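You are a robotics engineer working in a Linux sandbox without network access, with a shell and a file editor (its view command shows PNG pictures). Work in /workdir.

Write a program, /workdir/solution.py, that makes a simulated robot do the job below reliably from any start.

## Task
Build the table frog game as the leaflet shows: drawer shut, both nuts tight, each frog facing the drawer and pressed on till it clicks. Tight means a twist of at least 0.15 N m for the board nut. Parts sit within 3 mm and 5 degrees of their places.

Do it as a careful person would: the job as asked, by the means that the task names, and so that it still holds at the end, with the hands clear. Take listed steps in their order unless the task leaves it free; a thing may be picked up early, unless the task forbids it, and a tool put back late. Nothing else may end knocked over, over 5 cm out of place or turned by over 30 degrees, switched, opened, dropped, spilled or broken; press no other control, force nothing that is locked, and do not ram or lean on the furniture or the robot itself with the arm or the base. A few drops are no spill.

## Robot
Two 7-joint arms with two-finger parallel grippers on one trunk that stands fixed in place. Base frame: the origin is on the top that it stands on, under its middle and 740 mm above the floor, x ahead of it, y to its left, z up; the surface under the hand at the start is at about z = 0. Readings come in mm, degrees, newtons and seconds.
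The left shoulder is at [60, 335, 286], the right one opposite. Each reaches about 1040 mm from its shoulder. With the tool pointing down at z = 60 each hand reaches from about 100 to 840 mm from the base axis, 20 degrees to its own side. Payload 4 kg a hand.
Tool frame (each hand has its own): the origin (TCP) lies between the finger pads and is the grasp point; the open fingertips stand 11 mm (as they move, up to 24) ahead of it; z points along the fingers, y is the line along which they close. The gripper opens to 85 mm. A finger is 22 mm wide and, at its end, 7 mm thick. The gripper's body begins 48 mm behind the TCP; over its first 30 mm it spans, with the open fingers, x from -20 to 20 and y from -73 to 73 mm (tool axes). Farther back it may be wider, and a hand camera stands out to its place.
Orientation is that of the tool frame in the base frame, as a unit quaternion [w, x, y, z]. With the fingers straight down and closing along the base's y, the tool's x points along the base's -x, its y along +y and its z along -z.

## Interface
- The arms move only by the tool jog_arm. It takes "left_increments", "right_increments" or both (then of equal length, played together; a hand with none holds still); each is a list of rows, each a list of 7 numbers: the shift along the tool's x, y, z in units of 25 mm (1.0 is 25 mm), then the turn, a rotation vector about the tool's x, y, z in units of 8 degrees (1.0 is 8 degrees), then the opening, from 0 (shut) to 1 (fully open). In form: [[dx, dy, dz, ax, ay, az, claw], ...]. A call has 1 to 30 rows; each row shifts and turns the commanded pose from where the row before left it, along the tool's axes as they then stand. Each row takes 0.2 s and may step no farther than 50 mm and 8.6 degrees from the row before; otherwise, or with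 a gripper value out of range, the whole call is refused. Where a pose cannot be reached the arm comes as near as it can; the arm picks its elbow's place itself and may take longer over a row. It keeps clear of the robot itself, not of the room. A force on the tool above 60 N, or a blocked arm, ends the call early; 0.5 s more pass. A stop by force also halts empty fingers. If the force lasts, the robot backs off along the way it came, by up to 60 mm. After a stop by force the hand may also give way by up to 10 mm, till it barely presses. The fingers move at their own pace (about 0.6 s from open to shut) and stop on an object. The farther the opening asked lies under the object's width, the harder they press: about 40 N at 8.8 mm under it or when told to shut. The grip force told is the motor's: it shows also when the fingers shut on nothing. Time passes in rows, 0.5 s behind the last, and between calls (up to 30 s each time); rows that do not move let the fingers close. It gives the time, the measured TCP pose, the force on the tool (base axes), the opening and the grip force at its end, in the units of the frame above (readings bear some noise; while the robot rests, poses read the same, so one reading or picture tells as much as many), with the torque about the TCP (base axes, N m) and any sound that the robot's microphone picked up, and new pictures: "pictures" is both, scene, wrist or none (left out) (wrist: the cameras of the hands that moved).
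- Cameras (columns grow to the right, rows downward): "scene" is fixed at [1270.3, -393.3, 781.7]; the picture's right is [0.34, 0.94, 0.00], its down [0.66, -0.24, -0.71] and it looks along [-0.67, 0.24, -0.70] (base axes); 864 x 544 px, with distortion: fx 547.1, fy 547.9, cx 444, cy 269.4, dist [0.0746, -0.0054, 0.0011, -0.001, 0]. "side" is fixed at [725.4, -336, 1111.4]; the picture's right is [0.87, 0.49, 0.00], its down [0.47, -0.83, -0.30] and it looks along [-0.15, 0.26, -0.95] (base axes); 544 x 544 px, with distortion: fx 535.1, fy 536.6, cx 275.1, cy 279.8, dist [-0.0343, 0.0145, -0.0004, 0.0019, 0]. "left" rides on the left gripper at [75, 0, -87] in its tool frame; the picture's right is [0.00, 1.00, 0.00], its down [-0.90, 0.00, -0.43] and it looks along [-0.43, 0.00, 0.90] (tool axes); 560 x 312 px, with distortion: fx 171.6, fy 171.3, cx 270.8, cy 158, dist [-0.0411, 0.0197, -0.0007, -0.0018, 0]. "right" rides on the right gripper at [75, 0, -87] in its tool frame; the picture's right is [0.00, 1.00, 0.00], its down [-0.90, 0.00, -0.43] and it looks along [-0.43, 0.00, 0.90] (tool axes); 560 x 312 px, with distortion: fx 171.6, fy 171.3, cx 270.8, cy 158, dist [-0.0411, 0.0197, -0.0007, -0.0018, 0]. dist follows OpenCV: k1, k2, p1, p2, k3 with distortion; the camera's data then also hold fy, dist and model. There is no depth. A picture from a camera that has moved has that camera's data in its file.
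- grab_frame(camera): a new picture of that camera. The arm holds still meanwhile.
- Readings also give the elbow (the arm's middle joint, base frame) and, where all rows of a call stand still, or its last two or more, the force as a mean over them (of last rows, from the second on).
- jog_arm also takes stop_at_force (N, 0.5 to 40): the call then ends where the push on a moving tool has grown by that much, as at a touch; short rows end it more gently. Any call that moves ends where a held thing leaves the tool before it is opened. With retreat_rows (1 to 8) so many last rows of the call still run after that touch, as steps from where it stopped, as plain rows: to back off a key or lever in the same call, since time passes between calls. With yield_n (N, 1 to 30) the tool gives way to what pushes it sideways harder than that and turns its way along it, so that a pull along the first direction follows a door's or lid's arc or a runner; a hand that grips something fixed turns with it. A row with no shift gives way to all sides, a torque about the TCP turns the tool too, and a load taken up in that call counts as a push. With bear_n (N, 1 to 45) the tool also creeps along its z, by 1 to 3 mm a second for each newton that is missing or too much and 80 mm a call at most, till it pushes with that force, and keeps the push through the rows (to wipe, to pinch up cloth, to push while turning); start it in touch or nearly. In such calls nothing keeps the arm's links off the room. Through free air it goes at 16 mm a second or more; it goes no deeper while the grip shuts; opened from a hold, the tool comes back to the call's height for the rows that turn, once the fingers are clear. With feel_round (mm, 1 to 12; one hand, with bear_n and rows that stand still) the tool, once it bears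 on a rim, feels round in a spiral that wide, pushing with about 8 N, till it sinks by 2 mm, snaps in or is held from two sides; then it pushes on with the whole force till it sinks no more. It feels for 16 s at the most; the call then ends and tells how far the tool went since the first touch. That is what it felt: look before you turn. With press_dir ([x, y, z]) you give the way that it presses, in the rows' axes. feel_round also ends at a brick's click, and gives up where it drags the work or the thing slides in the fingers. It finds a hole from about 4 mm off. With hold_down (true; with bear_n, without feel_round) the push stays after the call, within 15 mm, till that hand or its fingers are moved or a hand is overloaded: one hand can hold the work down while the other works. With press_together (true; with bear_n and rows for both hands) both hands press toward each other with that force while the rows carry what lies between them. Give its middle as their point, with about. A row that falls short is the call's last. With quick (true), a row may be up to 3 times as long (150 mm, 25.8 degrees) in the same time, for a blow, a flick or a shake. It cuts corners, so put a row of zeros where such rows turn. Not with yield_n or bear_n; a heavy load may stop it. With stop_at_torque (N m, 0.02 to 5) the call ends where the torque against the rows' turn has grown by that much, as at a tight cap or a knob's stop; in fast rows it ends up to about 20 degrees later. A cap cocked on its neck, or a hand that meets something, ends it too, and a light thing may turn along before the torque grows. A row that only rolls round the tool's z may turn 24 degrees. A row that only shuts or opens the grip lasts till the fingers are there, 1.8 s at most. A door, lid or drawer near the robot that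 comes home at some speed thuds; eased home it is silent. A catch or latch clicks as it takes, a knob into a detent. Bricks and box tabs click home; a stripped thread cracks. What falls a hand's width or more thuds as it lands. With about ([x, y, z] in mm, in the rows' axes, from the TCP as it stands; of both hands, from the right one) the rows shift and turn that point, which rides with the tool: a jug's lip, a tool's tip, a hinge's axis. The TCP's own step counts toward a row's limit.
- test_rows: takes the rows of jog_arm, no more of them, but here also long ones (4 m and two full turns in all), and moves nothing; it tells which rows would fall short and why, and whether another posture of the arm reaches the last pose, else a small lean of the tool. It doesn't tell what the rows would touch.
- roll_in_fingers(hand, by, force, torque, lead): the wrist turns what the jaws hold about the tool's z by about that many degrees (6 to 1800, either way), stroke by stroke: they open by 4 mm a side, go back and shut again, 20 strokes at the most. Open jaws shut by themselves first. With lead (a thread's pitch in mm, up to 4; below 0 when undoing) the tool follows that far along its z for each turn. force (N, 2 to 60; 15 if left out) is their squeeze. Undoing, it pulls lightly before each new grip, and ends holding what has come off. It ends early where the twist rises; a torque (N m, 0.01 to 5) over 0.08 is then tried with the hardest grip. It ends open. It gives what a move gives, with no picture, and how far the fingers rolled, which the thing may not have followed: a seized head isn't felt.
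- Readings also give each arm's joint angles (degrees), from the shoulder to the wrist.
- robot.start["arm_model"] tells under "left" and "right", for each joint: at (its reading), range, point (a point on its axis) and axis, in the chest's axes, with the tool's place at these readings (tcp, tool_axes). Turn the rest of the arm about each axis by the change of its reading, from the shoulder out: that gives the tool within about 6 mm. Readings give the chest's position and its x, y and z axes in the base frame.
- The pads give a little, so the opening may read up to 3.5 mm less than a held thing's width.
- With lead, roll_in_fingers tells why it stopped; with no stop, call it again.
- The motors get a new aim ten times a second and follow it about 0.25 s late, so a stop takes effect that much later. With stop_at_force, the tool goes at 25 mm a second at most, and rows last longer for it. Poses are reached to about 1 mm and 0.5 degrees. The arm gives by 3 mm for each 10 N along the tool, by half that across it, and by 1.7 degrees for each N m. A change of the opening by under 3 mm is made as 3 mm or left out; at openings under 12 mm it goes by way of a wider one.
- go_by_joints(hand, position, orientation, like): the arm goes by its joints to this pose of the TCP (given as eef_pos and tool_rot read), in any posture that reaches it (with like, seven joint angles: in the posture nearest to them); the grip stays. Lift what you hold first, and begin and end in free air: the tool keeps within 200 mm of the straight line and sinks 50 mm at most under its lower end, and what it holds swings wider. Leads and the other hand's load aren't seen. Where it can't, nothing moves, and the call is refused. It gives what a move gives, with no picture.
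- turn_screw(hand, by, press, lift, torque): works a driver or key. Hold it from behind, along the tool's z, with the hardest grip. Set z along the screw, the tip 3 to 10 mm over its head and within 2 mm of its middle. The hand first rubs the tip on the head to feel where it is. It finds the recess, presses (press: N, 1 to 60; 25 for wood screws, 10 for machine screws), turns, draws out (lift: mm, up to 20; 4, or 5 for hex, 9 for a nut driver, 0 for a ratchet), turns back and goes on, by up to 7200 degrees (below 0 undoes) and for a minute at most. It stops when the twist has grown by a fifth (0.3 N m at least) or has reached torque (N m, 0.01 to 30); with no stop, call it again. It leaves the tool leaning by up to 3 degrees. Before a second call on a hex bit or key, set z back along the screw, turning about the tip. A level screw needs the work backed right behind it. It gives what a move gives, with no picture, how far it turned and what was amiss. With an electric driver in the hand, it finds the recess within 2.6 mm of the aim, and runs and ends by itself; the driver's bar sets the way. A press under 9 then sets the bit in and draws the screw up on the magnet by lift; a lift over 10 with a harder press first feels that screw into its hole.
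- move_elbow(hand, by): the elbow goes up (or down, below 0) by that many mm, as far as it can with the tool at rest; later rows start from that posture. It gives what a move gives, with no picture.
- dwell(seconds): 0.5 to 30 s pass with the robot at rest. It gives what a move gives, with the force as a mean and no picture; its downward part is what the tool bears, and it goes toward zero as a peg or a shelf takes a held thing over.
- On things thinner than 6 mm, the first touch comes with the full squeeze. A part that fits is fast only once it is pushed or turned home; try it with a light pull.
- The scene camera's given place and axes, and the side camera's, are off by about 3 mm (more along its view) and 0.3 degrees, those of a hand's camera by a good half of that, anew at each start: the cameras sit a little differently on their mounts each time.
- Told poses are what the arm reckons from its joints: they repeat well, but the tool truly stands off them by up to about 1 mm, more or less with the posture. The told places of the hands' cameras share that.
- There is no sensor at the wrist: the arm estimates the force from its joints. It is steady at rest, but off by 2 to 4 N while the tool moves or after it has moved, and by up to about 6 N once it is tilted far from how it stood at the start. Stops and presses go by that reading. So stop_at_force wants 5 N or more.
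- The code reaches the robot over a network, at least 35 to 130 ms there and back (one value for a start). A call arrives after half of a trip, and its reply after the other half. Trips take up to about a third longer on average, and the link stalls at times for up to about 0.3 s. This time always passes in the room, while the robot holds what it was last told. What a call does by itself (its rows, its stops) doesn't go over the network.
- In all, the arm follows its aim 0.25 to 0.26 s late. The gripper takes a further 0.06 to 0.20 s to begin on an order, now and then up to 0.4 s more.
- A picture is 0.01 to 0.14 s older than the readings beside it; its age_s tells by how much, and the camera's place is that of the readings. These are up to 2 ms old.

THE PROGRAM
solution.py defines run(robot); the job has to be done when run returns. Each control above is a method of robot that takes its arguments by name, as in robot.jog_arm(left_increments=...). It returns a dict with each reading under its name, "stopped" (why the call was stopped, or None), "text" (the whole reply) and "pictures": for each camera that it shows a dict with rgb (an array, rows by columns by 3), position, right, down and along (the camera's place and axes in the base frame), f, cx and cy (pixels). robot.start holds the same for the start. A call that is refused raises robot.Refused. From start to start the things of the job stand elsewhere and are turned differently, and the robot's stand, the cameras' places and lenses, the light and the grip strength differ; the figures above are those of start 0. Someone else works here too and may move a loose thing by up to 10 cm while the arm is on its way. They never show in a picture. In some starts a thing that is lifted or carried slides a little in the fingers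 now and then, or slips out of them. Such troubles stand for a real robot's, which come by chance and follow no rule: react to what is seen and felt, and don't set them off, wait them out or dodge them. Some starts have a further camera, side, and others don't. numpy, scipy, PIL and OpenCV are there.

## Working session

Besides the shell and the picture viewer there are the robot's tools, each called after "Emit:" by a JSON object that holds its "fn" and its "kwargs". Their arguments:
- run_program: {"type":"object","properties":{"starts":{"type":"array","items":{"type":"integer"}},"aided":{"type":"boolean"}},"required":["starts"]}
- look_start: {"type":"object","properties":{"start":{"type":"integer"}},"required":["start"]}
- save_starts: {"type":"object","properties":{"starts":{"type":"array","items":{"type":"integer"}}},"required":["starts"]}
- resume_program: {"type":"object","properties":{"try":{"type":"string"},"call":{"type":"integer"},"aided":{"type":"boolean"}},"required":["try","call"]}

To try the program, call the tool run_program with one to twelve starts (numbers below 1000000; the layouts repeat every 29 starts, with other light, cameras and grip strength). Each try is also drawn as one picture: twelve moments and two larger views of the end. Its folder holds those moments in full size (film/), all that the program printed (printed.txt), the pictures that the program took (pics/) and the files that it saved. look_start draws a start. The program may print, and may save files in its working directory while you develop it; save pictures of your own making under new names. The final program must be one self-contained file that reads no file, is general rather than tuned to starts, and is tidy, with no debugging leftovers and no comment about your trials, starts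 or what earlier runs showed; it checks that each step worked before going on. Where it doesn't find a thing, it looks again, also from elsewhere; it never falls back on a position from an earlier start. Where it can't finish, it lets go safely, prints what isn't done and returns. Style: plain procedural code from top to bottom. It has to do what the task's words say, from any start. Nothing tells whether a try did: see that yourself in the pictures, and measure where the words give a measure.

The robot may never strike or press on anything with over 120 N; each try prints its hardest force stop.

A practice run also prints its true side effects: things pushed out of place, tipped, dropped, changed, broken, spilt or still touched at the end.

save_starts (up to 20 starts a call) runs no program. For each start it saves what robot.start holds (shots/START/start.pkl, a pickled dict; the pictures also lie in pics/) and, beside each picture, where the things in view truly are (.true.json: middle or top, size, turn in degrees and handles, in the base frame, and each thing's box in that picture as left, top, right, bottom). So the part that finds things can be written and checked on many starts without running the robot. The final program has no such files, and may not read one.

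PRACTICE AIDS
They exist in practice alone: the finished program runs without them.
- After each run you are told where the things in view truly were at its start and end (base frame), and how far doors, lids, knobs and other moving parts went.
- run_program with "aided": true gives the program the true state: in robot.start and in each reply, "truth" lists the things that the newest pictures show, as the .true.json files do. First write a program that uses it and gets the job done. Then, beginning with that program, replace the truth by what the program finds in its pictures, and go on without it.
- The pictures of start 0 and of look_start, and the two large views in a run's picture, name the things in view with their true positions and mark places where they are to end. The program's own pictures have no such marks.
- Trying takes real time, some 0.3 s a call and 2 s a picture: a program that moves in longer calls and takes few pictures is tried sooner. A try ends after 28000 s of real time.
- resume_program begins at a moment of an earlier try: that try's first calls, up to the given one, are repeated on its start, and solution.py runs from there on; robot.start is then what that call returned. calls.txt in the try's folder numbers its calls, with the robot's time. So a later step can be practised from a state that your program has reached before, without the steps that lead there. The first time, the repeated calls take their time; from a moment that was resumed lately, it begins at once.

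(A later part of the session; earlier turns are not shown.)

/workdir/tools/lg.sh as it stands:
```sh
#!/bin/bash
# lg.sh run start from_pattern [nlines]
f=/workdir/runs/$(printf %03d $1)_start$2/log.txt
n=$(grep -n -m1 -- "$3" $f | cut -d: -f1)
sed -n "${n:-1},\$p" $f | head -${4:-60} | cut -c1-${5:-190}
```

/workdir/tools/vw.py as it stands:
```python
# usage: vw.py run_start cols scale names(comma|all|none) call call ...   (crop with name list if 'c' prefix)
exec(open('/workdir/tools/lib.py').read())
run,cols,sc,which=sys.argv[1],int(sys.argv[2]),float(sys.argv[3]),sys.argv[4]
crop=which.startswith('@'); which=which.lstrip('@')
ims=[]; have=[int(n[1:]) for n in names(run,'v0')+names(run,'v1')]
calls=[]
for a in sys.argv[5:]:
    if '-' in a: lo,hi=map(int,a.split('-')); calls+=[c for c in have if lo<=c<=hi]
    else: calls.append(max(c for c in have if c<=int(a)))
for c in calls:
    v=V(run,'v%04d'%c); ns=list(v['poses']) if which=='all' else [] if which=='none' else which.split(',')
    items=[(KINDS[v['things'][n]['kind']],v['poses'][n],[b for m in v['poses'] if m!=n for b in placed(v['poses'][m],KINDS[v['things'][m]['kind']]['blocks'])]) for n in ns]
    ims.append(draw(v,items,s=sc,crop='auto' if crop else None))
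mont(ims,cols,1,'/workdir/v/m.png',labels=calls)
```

```bash
cd /workdir && cat > tools/verify.py <<'E'
import sys,pickle,glob,numpy as np
NOM={'lane drawer':[(0,-26,30)],'lane divider':[(-26,-8,32),(26,-8,32)],'painted backboard':[(0,63,126)],'hole board':[(0,-12.5,80.5)],'mill wheel':[(0,-40,91)],'board nut':[(-88,-42,76.5),(88,-42,76.5)],'big brass frog':[(0,18.3,98)],'small brass frog':[(-60,18.8,91.6),(60,18.8,91.6)]}
SYM={'lane divider':(90,180),'mill wheel':(0,180),'board nut':(0,1e-6)}
def report(tag,ts):
    cab=[t for t in ts if t['name']=='frog game cabinet'][0]; a=np.radians(cab['yaw']); R=np.array([[np.cos(a),np.sin(a),0],[-np.sin(a),np.cos(a),0],[0,0,1]])
    out=[]
    for t in ts:
        if t['name'] in NOM:
            p=R@(np.array(t['centre'])-[*cab['centre'][:2],0]); d=min((p-n for n in NOM[t['name']]),key=np.linalg.norm)
            o,s=SYM.get(t['name'],(0,360)); y=(t['yaw']-cab['yaw']-o+s/2)%s-s/2
            out.append('%s %.1f/%+.1f/%.1f/t%.0f%s'%(t['name'].replace('brass ','').replace('lane ','').replace('painted ','').replace('mill ','').replace('hole ','').replace('board nut','nut')[:7],np.hypot(*d[:2]),d[2],y,t.get('tilt',0),'!!' if np.linalg.norm(d)>2.3 or abs(y)>3.2 else ''))
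    print(tag,' '.join(sorted(out)))
if __name__=='__main__':
    for d in sorted(glob.glob('/workdir/runs/%03d_*'%int(sys.argv[1]))):
        report(d.split('start')[1],pickle.load(open(d+'/truth_end.pkl','rb')))
E
python3 tools/verify.py 30; grep -h "roll_in" runs/030_start44/log.txt | cut -c1-420; ls runs/030_start44 | grep -v "^v\|^ck"
```

```text
44 backboa 0.7/+0.0/0.0/t0 big fro 1.1/+0.0/-1.0/t0 board 0.9/+0.5/0.0/t0 divider 1.4/+0.0/0.0/t0 divider 2.4/+0.0/0.0/t0!! drawer 0.7/+0.0/0.0/t0 nut 0.5/-0.5/0.0/t0 nut 1.0/-0.5/-0.0/t0 small f 0.7/+0.4/1.0/t0 small f 1.0/+0.4/0.0/t0 wheel 0.5/+0.0/1.0/t5
45 backboa 0.1/+0.0/0.0/t0 big fro 0.8/+0.0/-1.0/t0 board 0.5/+0.5/0.0/t0 divider 0.6/+0.0/-1.0/t0 divider 2.6/+0.0/-1.0/t0!! drawer 1.1/+0.0/-1.0/t0 nut 0.6/-0.5/-0.0/t0 nut 0.6/-0.5/-0.0/t0 small f 0.4/+0.4/0.0/t0 small f 1.3/+0.4/0.0/t0 wheel 1.0/+0.0/0.0/t9
46 backboa 1.0/+0.0/0.0/t0 big fro 0.8/+0.0/0.0/t0 board 0.7/+0.5/0.0/t0 divider 1.7/+0.0/0.0/t0 divider 2.0/+0.0/0.0/t0 drawer 0.4/+0.0/0.0/t0 nut 0.7/-0.5/0.0/t0 nut 1.4/-0.5/-0.0/t0 small f 0.5/+0.4/0.0/t0 small f 0.5/+0.4/0.0/t0 wheel 1.0/+0.0/0.0/t1
47 backboa 0.9/+0.0/1.0/t0 big fro 1.0/+0.0/-1.0/t0 board 0.5/+0.5/0.0/t0 divider 0.6/+0.0/1.0/t0 divider 1.0/+0.0/1.0/t0 drawer 0.5/+0.0/0.0/t0 nut 0.5/+0.5/0.0/t0 nut 0.5/-0.5/-0.0/t0 small f 0.7/+0.4/2.0/t0 small f 1.3/+0.4/0.0/t0 wheel 0.3/+0.0/0.0/t1
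48 backboa 0.7/+0.0/0.0/t0 big fro 0.9/+0.0/0.0/t0 board 0.2/+0.5/0.0/t0 divider 1.7/+0.0/0.0/t0 divider 2.0/+0.0/0.0/t0 drawer 0.7/+0.0/0.0/t0 nut 0.5/-0.5/-0.0/t0 nut 0.5/-0.5/-0.0/t0 small f 0.3/+0.4/0.0/t0 small f 1.1/+0.4/0.0/t0 wheel 0.8/+0.0/0.0/t9
49 backboa 0.6/+0.0/0.0/t0 big fro 0.2/+0.0/1.0/t0 board 0.3/+0.5/0.0/t0 divider 0.6/+0.0/0.0/t0 divider 1.4/+0.0/0.0/t0 drawer 1.8/+0.0/0.0/t0 nut 0.4/+0.5/-0.0/t0 nut 1.4/-0.5/0.0/t0 small f 0.3/+0.4/1.0/t0 small f 0.9/+0.4/3.0/t0 wheel 1.0/+0.0/0.0/t1
50 backboa 0.7/+0.0/0.0/t0 big fro 1.1/+0.0/1.0/t0 board 1.2/+0.5/0.0/t0 divider 1.0/+0.0/0.0/t0 divider 1.3/+0.0/0.0/t0 drawer 1.5/+0.0/0.0/t0 nut 0.5/-0.5/-0.0/t0 nut 0.5/-0.5/0.0/t0 small f 0.3/+0.4/1.0/t0 small f 1.2/+0.4/1.0/t0 wheel 0.4/+0.0/-1.0/t1
51 backboa 1.5/+0.0/0.0/t0 big fro 0.4/+0.0/-1.0/t0 board 0.5/+0.5/0.0/t0 divider 2.7/+0.0/1.0/t0!! divider 3.5/+0.0/1.0/t0!! drawer 1.1/+0.0/1.0/t0 nut 0.6/-0.5/-0.0/t0 nut 1.6/-0.5/-0.0/t0 small f 0.4/+0.4/-1.0/t0 small f 0.4/+0.4/0.0/t0 wheel 0.3/+0.0/0.0/t9
52 backboa 0.8/+0.0/0.0/t0 big fro 0.9/+0.0/0.0/t0 board 0.9/+0.5/0.0/t0 divider 1.2/+0.0/1.0/t0 divider 1.9/+0.0/1.0/t0 drawer 1.1/+0.0/0.0/t0 nut 0.4/-0.5/0.0/t0 nut 0.7/-0.5/0.0/t0 small f 0.7/+0.4/1.0/t0 small f 0.9/+0.4/0.0/t0 wheel 1.2/+0.0/0.0/t9
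53 backboa 0.3/+0.0/0.0/t0 big fro 0.5/+0.0/1.0/t0 board 0.1/+0.5/1.0/t0 divider 1.0/+0.0/1.0/t0 divider 2.0/+0.0/0.0/t0 drawer 1.0/+0.0/0.0/t0 nut 0.6/+0.5/0.0/t0 nut 1.6/-0.5/-0.0/t0 small f 0.4/+0.4/1.0/t0 small f 0.8/+0.4/0.0/t0 wheel 0.9/+0.0/0.0/t91
54 backboa 0.1/+0.0/0.0/t0 big fro 0.7/+0.0/1.0/t0 board 0.5/+0.5/0.0/t0 divider 1.3/+0.0/0.0/t0 divider 2.7/+0.0/1.0/t0!! drawer 0.5/+0.0/0.0/t0 nut 0.9/-0.5/-0.0/t0 nut 0.9/-0.5/-0.0/t0 small f 1.0/+0.4/1.0/t0 small f 1.1/+0.4/1.0/t0 wheel 0.3/+0.0/0.0/t9
55 backboa 1.0/+0.0/0.0/t0 big fro 1.3/+0.0/-1.0/t0 board 1.5/+0.5/0.0/t0 divider 2.2/+0.0/1.0/t0 divider 2.2/+0.0/1.0/t0 drawer 1.4/+0.0/1.0/t0 nut 1.0/-0.5/-0.0/t0 nut 1.4/-0.5/0.0/t0 small f 0.8/+0.4/0.0/t0 small f 1.8/+0.4/3.0/t0 wheel 2.0/+0.0/0.0/t4
 534.5 c233     <roll_in_fingers> {'hand': 'right', 'by': 1800, 'force': 20, 'torque': 0.25, 'lead': 1} fingers rolled: 1030.0 / strokes: 6
 600.6 c235     <roll_in_fingers> {'hand': 'right', 'by': 1800, 'force': 20, 'torque': 0.25, 'lead': 1} fingers rolled: 780.0 / strokes: 5
 661.5 c237     <roll_in_fingers> {'hand': 'right', 'by': 1800, 'force': 20, 'torque': 0.25, 'lead': 1} fingers rolled: 361.0 / strokes: 5 / stopped: the twist at the wrist rose to the torque asked for
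 755.2 c264     <roll_in_fingers> {'hand': 'left', 'by': 1800, 'force': 20, 'torque': 0.25, 'lead': 1} fingers rolled: 941.0 / strokes: 7
 826.9 c266     <roll_in_fingers> {'hand': 'left', 'by': 1800, 'force': 20, 'torque': 0.25, 'lead': 1} fingers rolled: 900.0 / strokes: 6
 900.2 c268     <roll_in_fingers> {'hand': 'left', 'by': 1800, 'force': 20, 'torque': 0.25, 'lead': 1} fingers rolled: 336.0 / strokes: 4 / stopped: the twist at the wrist rose to the torque asked for
calls.txt
film
film.png
log.txt
pics
printed.txt
solution.py
truth_end.pkl
```

```bash
cd /workdir && tools/lg.sh 30 52 "checkpoint wheel" 90 200
```

```text
1472.0 c557 == checkpoint wheel cpu 127 pics 148
1472.0 c557 fetch backboard 8 5 ['33', '33', '39']
1472.0 c557 pick backboard ('backboard', 'right', 1) 33 [712.6 -31.7 9.5 | yaw 13.0 tilt 0.1] [679.6 -39.1 129.5 | yaw -167.0 tilt 14.9]
1482.3 c561   locate holder 0.61 [0.94 2.21 -0.12 | 0.19 -0.08 0.04]  1 ERR 2.3 -0.0 -0.6 y0.0 t0.1
1482.3 c561   locate backboard 0.74 [0.23 -0.73 0.05 | -9.27 -0.24 0.13]  1 ERR 1.8 -0.1 -1.3 y0.2 t0.2
1482.3 c561 TROUBLE the backboard lies otherwise than it seemed
1482.3 c561 fetch backboard 8 4 ['34', '37', '44']
1482.3 c561 pick backboard ('backboard', 'right', 2) 34 [713.4 -30.0 9.6 | yaw 13.2 tilt 9.2] [671.9 -20.3 126.3 | yaw -161.5 tilt 31.5]
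1488.9 c565   locate holder 0.85 [-0.86 0.10 -0.20 | 0.04 -0.09 -0.13]  1 ERR 1.4 -0.1 -0.8 y-0.1 t0.2
1488.9 c565   locate backboard 0.97 [1.03 -0.07 -0.08 | 0.00 -0.29 -0.07]  1 ERR 1.7 -0.2 -1.5 y0.0 t0.1
1494.5 c569   grasp [0.07 -0.59 0.24 | 0.18 0.15 0.09] opening 8.1 of 8 46.0
1497.8 c572   held backboard 0.83 [-0.10 0.06 0.04 | -0.01 0.29 -0.03] 1 ERR 1.9 -0.3 -1.1 y-0.1 t0.1
1510.5 c576   watch left [-164.08 194.28 189.35 | 123.27 44.47 21.36]
1510.5 c577   locate cabinet 0.78 [-0.59 0.12 -0.44 | 0.17 -0.05 -0.22]  1 ERR 0.7 0.1 -0.7 y0.1 t0.1
1510.5 c578   witness 0.82 [0.66 -1.65 -0.04 | -0.04 0.05 0.11]
1510.5 c578   held backboard 0.74 [0.03 0.01 -1.36 | 0.27 0.16 0.43] 2 ERR 1.1 -0.6 0.7 y-0.4 t-0.7
1510.5 c578   locate cabinet 0.80 [-0.02 -0.04 -0.03 | -0.02 0.02 0.01]  2 ERR 0.7 0.1 -0.8 y0.1 t0.0
1510.5 c578   aim [-0.80 0.00 51.42 | -0.30 0.24 -0.47]
1513.9 c580   locate cabinet 0.86 [0.30 -0.05 0.01 | -0.05 -0.14 0.21]  1 ERR 0.7 -0.1 -0.7 y0.3 t0.2
1513.9 c581   witness 0.77 [0.46 -2.03 -0.04 | -0.01 0.02 0.06]
1513.9 c581   held backboard 0.77 [-0.35 0.06 -0.03 | 0.21 0.55 0.38] 2 ERR 1.0 -0.7 -1.2 y-0.8 t0.4
1513.9 c581   locate cabinet 0.83 [0.14 -0.04 -0.01 | -0.03 -0.08 0.03]  2 ERR 0.8 -0.2 -0.8 y0.3 t0.3
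1513.9 c581   aim [0.45 0.62 -1.41 | 0.14 0.70 -0.07]
1517.1 c583   slid [0.19 -0.23 -0.13 | 0.09 0.13 -0.15] [-2.2, -0.5, 3.6]
1517.1 c584   locate cabinet 0.85 [-0.12 0.03 -0.03 | -0.02 -0.06 0.04]  1 ERR 0.7 -0.0 -0.8 y0.4 t0.3
1517.1 c585   witness 0.79 [0.35 -1.92 0.19 | -0.01 0.03 0.08]
1517.1 c585   held backboard 0.68 [-0.33 0.18 -3.48 | 0.15 -1.35 0.42] 2 ERR! 0.9 0.0 3.6 y-0.8 t2.0
1517.1 c585   inserted [2.19 0.03 4.47 | 0.18 -1.70 -0.19] [-2.2, -0.5, 3.6]
1519.9 c586   slid [1.29 0.03 25.97 | 0.18 -1.70 -0.19] [-1.3, 0.2, -1.9]
1519.9 c587   locate cabinet 0.88 [-0.03 0.40 0.17 | 0.06 0.15 -0.03]  1 ERR 1.1 0.1 -0.6 y0.3 t0.2
1519.9 c588   witness 0.74 [-0.51 -1.99 0.30 | 0.01 0.04 -0.04]
1519.9 c588   held backboard 0.75 [-0.47 0.12 0.13 | 0.07 0.56 0.41] 2 ERR 1.1 -0.2 -0.4 y-0.8 t0.2
1519.9 c588   locate cabinet 0.83 [0.02 -0.04 -0.04 | -0.01 0.00 -0.01]  2 ERR 1.0 0.1 -0.7 y0.3 t0.2
1519.9 c588   aim [-0.70 0.37 -0.74 | 0.19 0.05 -0.10]
1523.6 c590   slid [0.99 0.13 0.30 | 0.03 -0.17 -0.04] [-0.6, -0.7, 3.2]
1523.6 c591   locate cabinet 0.83 [-0.03 -0.31 -0.02 | 0.02 -0.16 0.04]  1 ERR 0.7 0.0 -0.7 y0.3 t0.3
1523.6 c592   witness 0.78 [0.51 -1.97 0.09 | -0.02 0.03 0.06]
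1523.6 c592   held backboard 0.66 [-0.14 0.23 -3.59 | 0.24 -1.21 0.45] 2 ERR! 1.1 -0.3 2.7 y-0.8 t2.1
1523.6 c592   inserted [2.66 -0.14 4.46 | -0.11 -1.78 -0.19] [-0.6, -0.7, 3.2]
1526.6 c593   slid [2.58 -0.13 24.61 | -0.23 -1.85 -0.12] [-0.1, -0.8, -1.6]
1526.6 c594   locate cabinet 0.86 [-0.03 0.18 0.03 | 0.00 0.14 0.01]  1 ERR 0.9 0.1 -0.6 y0.4 t0.2
1526.6 c595   witness 0.72 [-0.45 -1.83 0.30 | 0.00 0.03 -0.05]
1526.6 c595   held backboard 0.77 [-0.42 0.17 -0.26 | 0.11 0.56 0.47] 2 ERR 1.4 -0.5 -0.8 y-0.7 t-0.6
1526.6 c595   locate cabinet 0.81 [-0.01 -0.08 -0.04 | -0.01 0.02 -0.04]  2 ERR 0.8 0.0 -0.7 y0.3 t0.2
1526.6 c595   aim [0.95 -0.16 -1.13 | -0.10 -0.24 -0.05]
1528.4 c597     <jog_arm> {'stop_at_force': 7} stopped in row 6 (right hand): touch
1530.6 c597   slid [0.51 0.16 0.04 | 0.22 0.10 0.10] [0.5, -1.6, 3.1]
1530.6 c598   locate cabinet 0.82 [0.11 0.11 -0.06 | 0.00 -0.10 0.02]  1 ERR 0.9 0.0 -0.8 y0.3 t0.3
1530.6 c599   witness 0.78 [0.32 -2.09 0.17 | -0.02 0.03 0.07]
1530.6 c599   held backboard 0.67 [-0.33 0.19 -3.48 | 0.27 -1.36 0.63] 2 ERR! 1.2 -0.1 3.3 y-0.8 t2.0
1530.6 c599   inserted [2.30 0.07 4.14 | 0.16 -1.71 -0.14] [0.5, -1.6, 3.1]
1533.3 c600   slid [1.52 0.76 25.61 | 0.19 -1.66 0.13] [0.8, -0.1, -1.3]
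1533.3 c600 TROUBLE the backboard doesn't go into the cabinet
1533.3 c600 fetch backboard 8 1 ['7']
1546.3 c604   watch left [-162.46 195.76 190.76 | 123.08 45.11 20.98]
1546.3 c605   locate cabinet 0.81 [-0.22 -0.32 0.43 | 0.03 0.15 -0.13]  1 ERR 0.6 -0.0 -0.3 y0.2 t0.1
1546.3 c606   witness 0.81 [0.15 -1.38 -0.54 | -0.04 0.04 0.06]
1546.3 c606   held backboard 0.74 [0.23 0.09 -1.83 | 0.23 -0.04 0.33] 2 ERR 0.9 0.5 1.2 y-0.6 t-0.8
1546.3 c606   locate cabinet 0.80 [-0.01 -0.10 -0.08 | -0.02 0.03 -0.01]  2 ERR 0.5 -0.1 -0.4 y0.2 t0.1
1546.3 c606   aim [-2.78 0.77 47.63 | -0.06 1.26 0.22]
1549.5 c608   locate cabinet 0.86 [0.11 0.33 -0.14 | 0.03 -0.14 0.11]  1 ERR 0.8 0.1 -0.5 y0.3 t0.2
1549.5 c609   witness 0.77 [-0.04 -1.97 -0.29 | -0.00 0.02 0.04]
1549.5 c609   held backboard 0.79 [-0.37 0.05 0.05 | 0.18 0.65 0.45] 2 ERR 0.7 -0.3 -1.3 y-0.6 t0.5
1549.5 c609   locate cabinet 0.82 [0.14 -0.04 -0.08 | 0.01 -0.07 0.02]  2 ERR 0.8 -0.0 -0.6 y0.3 t0.3
1549.5 c609   aim [0.88 -0.07 -1.73 | -0.04 0.78 0.08]
1552.7 c611   slid [0.16 -0.19 0.13 | 0.04 0.25 -0.12] [-0.1, -1.0, 4.8]
1552.7 c612   locate cabinet 0.83 [-0.02 -0.02 -0.06 | -0.02 -0.04 0.02]  1 ERR 0.8 -0.0 -0.7 y0.4 t0.3
1552.7 c613   witness 0.76 [-0.14 -1.98 -0.20 | -0.01 0.03 0.07]
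1552.7 c613   held backboard 0.67 [-0.53 0.10 -3.04 | 0.12 -1.34 0.56] 2 ERR! 1.1 -0.4 3.3 y-0.8 t2.0
1552.7 c613   inserted [2.62 0.07 4.00 | 0.17 -1.70 -0.20] [-0.1, -1.0, 4.8]
1555.5 c614   slid [2.05 0.63 24.59 | 0.21 -1.81 -0.09] [-1.0, 0.0, -2.5]
1555.5 c615   locate cabinet 0.85 [-0.30 -0.06 0.17 | 0.01 0.21 -0.09]  1 ERR 0.7 0.1 -0.5 y0.3 t0.1
1555.5 c616   witness 0.70 [-0.94 -1.49 0.06 | 0.01 0.03 -0.07]
1555.5 c616   held backboard 0.76 [-0.42 0.17 -0.10 | 0.26 0.52 0.45] 2 ERR 0.7 -0.7 -1.0 y-0.7 t0.3
1555.5 c616   locate cabinet 0.83 [-0.00 -0.06 -0.06 | -0.01 0.02 -0.04]  2 ERR 0.6 0.1 -0.6 y0.2 t0.1
1555.5 c616   aim [-0.24 0.00 -1.44 | 0.03 -0.18 0.07]
1557.4 c618     <jog_arm> {'stop_at_force': 7} stopped in row 6 (right hand): touch
1559.5 c618   slid [0.48 -0.24 0.15 | 0.05 -0.17 -0.03] [-1.0, 0.2, 2.4]
1559.5 c619   locate cabinet 0.83 [0.18 0.25 -0.09 | 0.01 -0.18 0.14]  1 ERR 0.9 0.1 -0.7 y0.4 t0.3
1559.5 c620   witness 0.75 [-0.01 -1.93 -0.08 | -0.01 0.02 0.04]
1559.5 c620   held backboard 0.67 [-0.29 0.20 -3.37 | 0.28 -1.24 0.45] 2 ERR! 1.1 -0.1 3.5 y-0.8 t2.0
1559.5 c620   inserted [2.42 -0.14 4.17 | 0.03 -1.75 -0.19] [-1.0, 0.2, 2.4]
1562.2 c621   slid [1.88 -0.30 25.59 | 0.01 -1.76 -0.09] [-0.7, 0.2, -0.9]
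1562.2 c622   locate cabinet 0.87 [-0.13 0.09 0.12 | -0.02 0.12 -0.05]  1 ERR 0.9 0.2 -0.5 y0.3 t0.2
1562.2 c623   witness 0.67 [-0.05 -2.12 -0.29 | -0.00 0.02 0.04]
1562.2 c623   held backboard 0.81 [-0.36 0.11 -0.17 | 0.33 0.54 0.54] 2 ERR 0.7 -0.9 -1.0 y-0.8 t0.3
1562.2 c623   locate cabinet 0.79 [-0.02 -0.07 -0.05 | -0.01 0.02 -0.03]  2 ERR 0.9 0.2 -0.6 y0.3 t0.1
1562.2 c623   aim [-0.00 -0.35 -0.35 | 0.03 -0.13 -0.11]
1565.7 c625   slid [0.08 -0.27 0.11 | -0.10 -0.08 -0.25] [-1.4, -1.2, 5.6]
1565.7 c626   locate cabinet 0.82 [0.36 -0.16 -0.06 | 0.00 -0.14 0.01]  1 ERR 0.9 -0.1 -0.7 y0.3 t0.3
```

```bash
cd /workdir && tools/lg.sh 30 52 "c626 " 200 170 | tail -42; cat > /tmp/c8.py <<'E'
import pickle,glob,numpy as np
D=[];V=[]
for f in glob.glob('/workdir/runs/0[23]*/truth_end.pkl'):
    ts=pickle.load(open(f,'rb')); g=lambda n:[t for t in ts if t['name']==n]
    if not g('frog game cabinet') or not g('lane drawer'): continue
    cab=g('frog game cabinet')[0]; a=np.radians(cab['yaw']); R=np.array([[np.cos(a),np.sin(a),0],[-np.sin(a),np.cos(a),0],[0,0,1]])
    rel=lambda t:R@(np.array(t['centre'])-[*cab['centre'][:2],0])
    d=rel(g('lane drawer')[0])
    if np.linalg.norm(d-[0,-26,30])<8:
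        D.append(d); V+=[[abs(rel(t)[0]),*rel(t)[1:],*(rel(t)-d)[1:2]] for t in g('lane divider') if np.linalg.norm(rel(t))<80]
print(len(D),np.mean(D,0),np.std(D,0)); print(len(V),np.mean(V,0),np.std(V,0)); print(g('lane drawer'))
E
python3 /tmp/c8.py; python3 tools/vw.py 30_52 2 2 backboard 580 581 584 585
```

```text
1694.4 c681   witness 0.67 [0.82 -0.51 -0.92 | -0.01 -0.09 -0.17]
1694.4 c681   held backboard 0.76 [0.04 0.23 -5.07 | 0.42 0.23 0.11] 2 ERR 1.1 0.7 1.1 y-0.7 t0.3
1694.4 c681   locate cabinet 0.70 [0.06 0.00 -0.02 | -0.00 -0.04 -0.03]  2 ERR 0.4 0.0 -0.1 y0.4 t0.1
1694.4 c681   aim [2.99 0.09 55.22 | 0.10 -0.28 -0.04]
1700.0 c683   locate cabinet 0.79 [0.20 -0.03 -0.07 | -0.00 0.09 0.00]  1 ERR 0.5 -0.2 -0.2 y0.4 t0.1
1700.0 c684   witness 0.65 [0.52 -0.41 -0.69 | 0.02 -0.12 -0.11]
1700.0 c684   held backboard 0.78 [0.12 0.19 -5.30 | 0.22 0.19 0.13] 2 ERR 1.3 0.3 0.8 y-0.7 t0.1
1700.0 c684   locate cabinet 0.70 [0.13 0.02 -0.04 | 0.00 -0.05 -0.03]  2 ERR 0.6 -0.3 -0.2 y0.4 t0.0
1700.0 c684   aim [-0.61 0.76 0.06 | 0.08 0.09 -0.01]
1703.8 c686   slid [-0.20 0.65 1.14 | 0.19 -0.11 -0.02] [0.8, 1.4, 5.6]
1703.8 c687   locate cabinet 0.78 [-0.17 0.01 -0.02 | -0.02 0.04 0.00]  1 ERR 0.6 -0.2 -0.2 y0.4 t0.1
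1703.8 c688   witness 0.65 [0.46 -0.48 -0.55 | 0.02 -0.11 -0.08]
1703.8 c688   held backboard 0.73 [0.15 0.20 -4.68 | 0.18 0.43 0.17] 2 ERR 1.3 0.1 0.1 y-0.7 t0.4
1703.8 c688   inserted [0.22 0.62 0.44 | 0.16 -0.38 -0.05] [0.8, 1.4, 5.6]
1707.7 c691   locate cabinet 0.79 [-0.49 0.00 0.00 | -0.03 0.02 0.00]  1 ERR 0.3 0.2 -0.2 y0.4 t0.1
1707.7 c692   witness 0.68 [0.91 -0.49 -0.35 | 0.03 -0.13 -0.02]
1707.7 c692   locate cabinet 0.73 [0.04 0.01 -0.02 | 0.00 -0.03 -0.01]  2 ERR 0.4 0.2 -0.3 y0.3 t0.1
1707.7 c692   locate backboard 0.82 [0.09 0.38 -0.04 | 0.02 -0.07 -0.19]  2 ERR 1.1 0.3 -0.4 y0.2 t0.1
1707.7 c692   left backboard [0.09 0.38 -0.04 | 0.02 -0.07 -0.19]
1707.7 c692 == checkpoint backboard cpu 165 pics 197
1739.3 c706   locate cabinet 0.77 [0.53 0.68 0.11 | 0.35 -0.02 0.05]  4 ERR 1.0 0.0 -0.2 y0.4 t0.3
1739.3 c706   locate drawer 0.90 [-0.30 0.22 0.39 | 0.49 -0.20 -0.41]  4 ERR 1.8 0.4 -0.6 y0.4 t0.8
1739.3 c706   check drawer [0.48 -0.93 -0.30 | 0.50 0.16 0.01]
1739.3 c706   locate cabinet 0.77 [0.00 0.01 0.00 | 0.00 -0.00 -0.00]  4 ERR 1.0 0.0 -0.2 y0.4 t0.3
1739.3 c706   locate board 0.71 [-0.01 -0.13 0.22 | -0.16 -0.02 -0.11]  4 ERR 0.6 -0.1 -0.1 y0.3 t0.5
1739.3 c706   locate small frog 1 0.74 [-0.44 -0.13 -0.05 | -0.32 -0.07 -0.39] others 0.61 4 ERR 1.1 -0.4 0.5 y0.2 t0.9
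1739.3 c706   check small frog 1 [-0.14 0.05 0.29 | 0.44 -0.26 0.92]
1739.3 c706   locate cabinet 0.77 [-0.03 0.03 -0.07 | 0.01 0.01 0.04]  4 ERR 1.0 0.0 -0.2 y0.4 t0.3
1739.3 c706   locate board 0.71 [0.00 -0.02 0.08 | -0.03 -0.01 -0.04]  4 ERR 0.6 -0.1 -0.1 y0.3 t0.4
1739.3 c706   locate small frog 2 0.75 [0.06 0.00 -0.29 | -1.49 -0.17 -1.02] others 0.55 4 ERR 1.1 -0.0 0.4 y-0.7 t0.4
1739.3 c706   check small frog 2 [0.16 0.01 0.22 | -0.80 -0.26 -0.99]
1739.3 c706   locate cabinet 0.77 [-0.01 0.02 -0.02 | 0.01 0.01 0.01]  4 ERR 1.0 0.0 -0.2 y0.4 t0.3
1739.3 c706   locate board 0.71 [0.00 -0.01 0.03 | 0.01 -0.01 -0.01]  4 ERR 0.6 -0.1 -0.1 y0.3 t0.5
1739.3 c706   locate big frog 0.64 [0.18 -0.53 0.43 | -1.25 -0.38 1.63] others 0.51 4 ERR 1.6 -0.4 1.1 y1.1 t0.5
1739.3 c706   check big frog [0.18 0.16 0.36 | -0.91 -0.35 0.88]
1739.3 c706   locate cabinet 0.77 [-0.01 0.00 -0.01 | 0.00 0.01 0.00]  4 ERR 1.0 0.1 -0.2 y0.4 t0.3
1739.3 c706   locate board 0.72 [-0.00 -0.00 0.01 | -0.01 -0.01 -0.00]  4 ERR 0.6 -0.1 -0.1 y0.3 t0.5
1739.3 c706   locate wheel 0.65 [0.79 0.06 0.16 | 0.00 -0.15 0.09]  4 ERR 1.1 0.4 0.2 y0.5 t-8.5
1739.3 c706   check wheel [0.70 -0.07 0.03 | 0.00 -0.03 0.20]
1739.3 c706   locate cabinet 0.77 [-0.00 0.00 -0.00 | 0.00 0.00 0.00]  4 ERR 1.0 0.1 -0.2 y0.4 t0.3
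1739.3 c706   locate backboard 0.74 [-0.27 0.56 0.01 | 0.28 0.20 0.20]  4 ERR 1.5 0.0 0.0 y0.5 t0.6
1739.3 c706   check backboard [-0.17 0.94 -0.03 | 0.30 0.13 0.01]
55 [  0.22008748 -26.24232953  30.        ] [0.76135795 0.77649556 0.        ]
100 [26.00580334 -9.24341796 32.3        17.00806853] [0.92969612 0.96596186 2.1        0.67206788]
[{'name': 'lane drawer', 'centre': [393.0, -128.0, 30.0], 'size': [176.0, 152.0, 38.0], 'yaw': -16.0, 'tilt': 0, 'foot_top_z': [11.0, 49.0]}]
```

View /workdir/v/m.png

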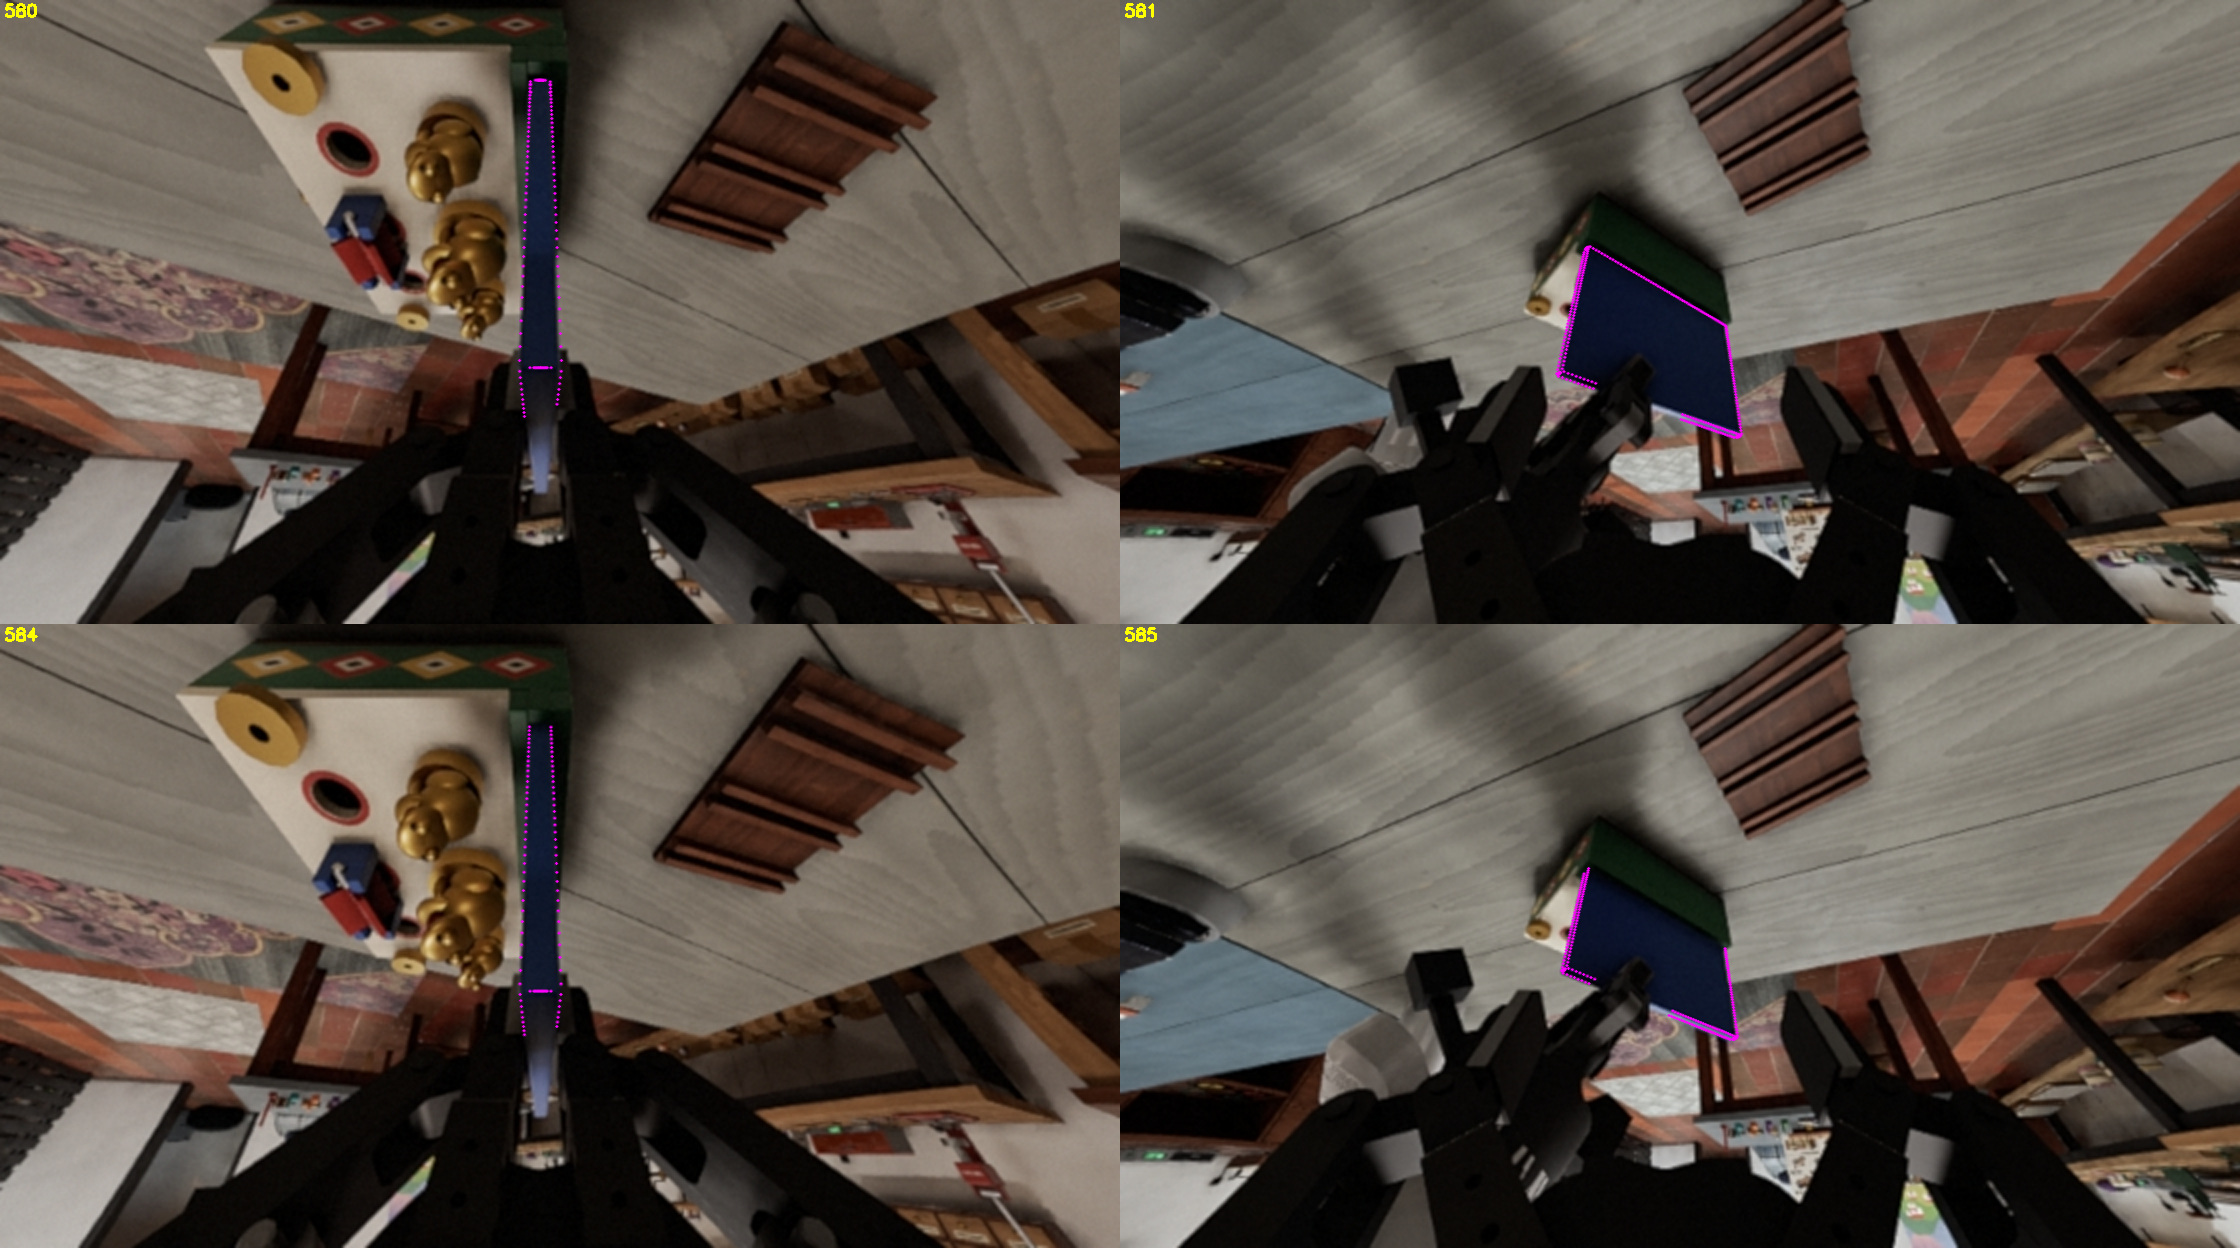

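```bash
cd /workdir && grep -h " pushed \|check drawer" runs/030*/log.txt | cut -c1-120; cat > /tmp/c9.py <<'E'
import pickle,glob,numpy as np,re
for d in sorted(glob.glob('/workdir/runs/030*')):
    cks=[(int(l.split()[1][1:]),l.split('checkpoint ')[1].split(' cpu')[0]) for l in open(d+'/log.txt') if 'checkpoint' in l]
    rows={}
    for f in sorted(glob.glob(d+'/v*.pkl')):
        c=int(f[-8:-4])
        if c<cks[1][0]-3: continue
        ts=pickle.load(open(f,'rb'))['S'].get('truth',[]); g=lambda n:[t for t in ts if t['name']==n]
        if not g('frog game cabinet') or not g('lane drawer'): continue
        cab=g('frog game cabinet')[0]; a=np.radians(cab['yaw']); R=np.array([[np.cos(a),np.sin(a),0],[-np.sin(a),np.cos(a),0],[0,0,1]])
        y=(R@(np.array(g('lane drawer')[0]['centre'])-cab['centre']))[1]
        stage=[n for k,n in cks if k>=c][:1] or ['end']; rows.setdefault(stage[0],[]).append(y)
    print(d[-2:],' '.join('%s %.1f'%(k[:3]+k[-1],np.mean(v)) for k,v in rows.items()))
E
python3 /tmp/c9.py
```

```text
 352.1 c128   pushed [-0.17 -1.35 0.13 | -0.25 -0.21 -0.30] [6.9, -2.5, 0.8]
1603.8 c586   check drawer [0.32 -1.19 0.11 | 0.16 0.49 -0.15]
 407.5 c150   pushed [0.46 -1.61 -0.19 | -0.34 0.17 -0.28] [-1.9, -8.9, 2.2]
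1574.9 c582   check drawer [0.55 -1.96 0.18 | -0.46 -0.15 -0.40]
 413.2 c156   pushed [-0.13 -0.13 -0.13 | -0.23 -0.20 -0.04] [0.7, 2.1, -0.2]
1672.1 c633   check drawer [0.76 -2.04 -0.46 | -0.61 0.12 -0.06]
 420.1 c153   pushed [0.38 0.20 -0.76 | -0.61 0.31 -0.10] [8.3, -0.3, 0.2]
1829.3 c647   check drawer [0.61 -1.25 -0.67 | -1.00 0.03 -0.43]
 512.9 c195   pushed [0.75 1.45 0.14 | -0.39 0.04 -0.26] [-0.7, -0.4, 1.7]
1614.5 c625   check drawer [0.89 -1.05 -0.47 | -0.77 -0.15 -0.02]
 343.9 c124   pushed [-0.29 -0.50 0.68 | 0.42 0.08 -0.04] [1.1, -2.7, -0.9]
1575.3 c558   check drawer [0.67 -2.29 -0.83 | -0.34 0.67 -0.34]
1597.7 c563   pushed [0.40 -2.10 -0.08 | -0.32 -0.12 -0.24] [1.1, -1.9, -1.6]
1657.1 c582   check drawer [1.15 -0.92 -0.03 | 0.19 0.04 -0.00]
 614.6 c223   pushed [0.26 -0.95 -0.78 | -0.23 0.22 -0.16] [-0.3, 0.3, 0.3]
2477.8 c873   check drawer [0.24 -0.84 -0.40 | 0.01 0.48 0.04]
 413.1 c155   pushed [0.45 -0.86 1.37 | 0.40 0.03 -0.18] [1.6, 0.0, -0.8]
1879.6 c676   check drawer [0.12 -1.94 -0.11 | -0.60 -0.45 0.41]
 376.1 c141   pushed [-0.16 -1.64 -0.14 | -0.31 -0.11 -0.17] [-2.7, -1.3, 0.3]
1739.3 c706   check drawer [0.48 -0.93 -0.30 | 0.50 0.16 0.01]
 493.0 c175   pushed [-0.14 -1.60 -0.60 | -0.18 -0.12 0.02] [1.3, -2.5, 0.5]
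1819.0 c661   check drawer [-0.85 -1.63 -0.67 | 0.13 0.08 -0.16]
 350.3 c116   pushed [0.69 -2.53 0.98 | -0.14 -0.36 -0.08] [0.7, -1.9, 1.6]
1672.9 c606   check drawer [-0.10 -1.34 -0.74 | -0.56 -0.18 0.23]
 404.3 c153   pushed [-1.57 -2.24 -0.13 | -0.42 -0.20 0.53] [1.9, -0.8, 0.1]
1626.8 c601   check drawer [0.86 -1.79 -0.52 | -0.94 0.23 0.29]
44 drar -25.5 div1 -25.9 div2 -26.4 boad -26.4 nut1 -26.3 nut2 -26.4 sma1 -26.4 sma2 -26.4 bigg -26.4 whel -26.4 bacd -26.4 endd -26.4
45 drar -26.0 div1 -26.0 div2 -26.0 boad -26.0 nut1 -26.0 nut2 -26.3 sma1 -27.0 sma2 -27.0 bigg -27.0 whel -27.0 bacd -27.0 endd -27.0
46 drar -26.0 div1 -26.0 div2 -26.0 boad -26.0 nut1 -26.0 nut2 -26.2 sma1 -26.2 sma2 -26.2 bigg -26.2 whel -26.2 bacd -26.2 endd -26.2
47 drar -26.0 div1 -26.0 div2 -26.0 boad -26.0 nut1 -26.0 nut2 -26.0 sma1 -26.0 sma2 -26.0 bigg -26.0 whel -26.0 bacd -26.0 endd -26.0
48 drar -25.5 div1 -25.7 div2 -26.2 boad -26.2 nut1 -26.2 nut2 -26.2 sma1 -26.2 sma2 -26.2 bigg -26.2 whel -26.2 bacd -26.2 endd -26.2
49 drar -25.7 div1 -25.9 div2 -26.3 boad -26.9 nut1 -26.6 nut2 -26.4 sma1 -26.8 sma2 -25.9 bigg -25.9 whel -25.9 bacd -25.9 endd -25.0
50 drar -26.2 div1 -26.2 div2 -26.2 boad -26.2 nut1 -26.0 nut2 -25.6 sma1 -25.5 sma2 -25.5 bigg -25.5 whel -25.5 bacd -25.5 endd -25.5
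51 drar -26.0 div1 -26.0 div2 -26.3 boad -27.0 nut1 -27.0 nut2 -26.9 sma1 -27.0 sma2 -27.0 bigg -27.0 whel -27.0 bacd -27.0 endd -27.0
52 drar -26.1 div1 -26.1 div2 -26.1 boad -26.1 nut1 -26.2 nut2 -26.4 sma1 -26.9 sma2 -26.9 bigg -26.9 whel -26.9 bacd -26.9 endd -26.9
53 drar -25.7 div1 -25.7 div2 -25.7 boad -25.7 nut1 -25.7 nut2 -26.0 sma1 -26.9 sma2 -26.9 bigg -26.9 whel -26.9 bacd -26.9 endd -26.9
54 drar -26.0 div1 -26.0 div2 -26.4 boad -27.0 nut1 -26.7 nut2 -26.0 sma1 -26.0 sma2 -26.0 bigg -26.0 whel -26.0 bacd -26.0 endd -26.0
55 drar -26.0 div1 -26.0 div2 -26.0 boad -26.0 nut1 -26.4 nut2 -27.0 sma1 -27.0 sma2 -27.0 bigg -27.0 whel -27.0 bacd -27.0 endd -27.0
```

```bash
cd /workdir && sed -i 's/(-26,-8,32),(26,-8,32)/(-26,-9,32),(26,-9,32)/' tools/verify.py; awk '$2>="c626" && $2<="c680" && length($2)==4' runs/030_start52/log.txt | grep -v "witness\|locate cabinet" | cut -c1-170
```

```text
1565.7 c627   held backboard 0.57 [2.82 -0.04 5.64 | 0.10 0.41 0.71] 2 ERR! 1.2 -0.5 -7.1 y-1.0 t0.4
1565.7 c627   inserted [0.59 0.09 -6.41 | 0.18 -0.07 -0.29] [-1.4, -1.2, 5.6]
1569.1 c631   locate backboard 0.58 [1.13 -0.62 -0.06 | 3.45 -0.04 0.60]  2 ERR! -2.4 -3.4 -7.3 y-0.3 t3.7
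1569.1 c631   left backboard [1.71 -0.54 -6.47 | 3.63 -0.12 0.31]
1569.1 c631 fetch backboard 8 8 ['15', '23', '31']
1569.1 c631 pick backboard ('backboard', 'right', 0) 15 [579.3 -169.6 54.8 | yaw -59.3 tilt 3.7] [557.1 -147.2 174.9 | yaw 120.7 tilt 3.7]
1580.6 c636   locate backboard 0.51 [0.52 3.33 -0.02 | 0.48 0.51 -0.24]  1 ERR! 0.3 -3.5 -6.7 y-0.5 t4.4
1587.2 c640   grasp [0.10 1.10 -0.29 | 0.80 0.06 0.12] opening 8.1 of 8 46.7
1587.2 c641     <jog_arm> {'stop_at_force': 9} stopped in row 4 (right hand): touch
1591.0 c643 TROUBLE the backboard is stuck
1613.0 c650   locate backboard 0.39 [-1.68 -11.40 1.64 | -4.01 0.58 0.55]  2 ERR! -6.0 -7.0 -4.3 y0.8 t1.2
1613.0 c650   locate backboard 0.43 [-1.74 -11.38 1.68 | -4.00 0.59 0.56]  2 ERR! -6.0 -7.0 -4.3 y0.8 t1.2
1613.0 c650   locate backboard 0.92 [-4.25 -2.22 0.03 | -1.05 0.24 -0.53]  1 ERR! 1.7 1.1 -5.5 y-0.1 t2.1
1613.0 c650 fetch backboard 8 8 ['20', '28', '35']
1613.0 c650 pick backboard ('backboard', 'right', 3) 20 [581.4 -165.3 56.5 | yaw -60.1 tilt 2.1] [593.2 -194.4 176.6 | yaw -60.1 tilt 2.1]
1636.9 c655   locate backboard 0.36 [-0.43 3.73 0.01 | 2.34 0.51 5.56]  1 ERR! -0.6 -1.1 -5.2 y5.4 t4.5
1636.9 c655 TROUBLE the backboard isn't where it was
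1657.4 c662   locate backboard 0.60 [-0.90 1.53 0.74 | -1.42 0.40 0.27]  2 ERR! 0.3 0.6 -4.5 y0.1 t1.1
1657.4 c662 fetch backboard 8 8 ['28', '35', '35']
1657.4 c662 pick backboard ('backboard', 'right', 4) 28 [578.4 -166.2 57.5 | yaw -59.9 tilt 1.1] [595.2 -197.9 177.0 | yaw -59.8 tilt 15.9]
1674.6 c667   locate backboard 0.70 [0.29 0.31 0.36 | 0.01 -0.99 -0.15]  1 ERR! 0.9 1.9 -4.3 y-0.1 t0.5
1680.0 c671   grasp [-0.22 0.06 -0.47 | -0.24 -0.19 -0.15] opening 8.1 of 8 45.7
1683.4 c674   held backboard 0.91 [-0.85 0.09 -1.39 | 0.10 0.85 0.04] 1 ERR! 0.7 0.8 -3.3 y-0.0 t1.1
1694.4 c679   watch left [-139.43 -171.03 133.36 | 50.08 136.77 72.21]
```

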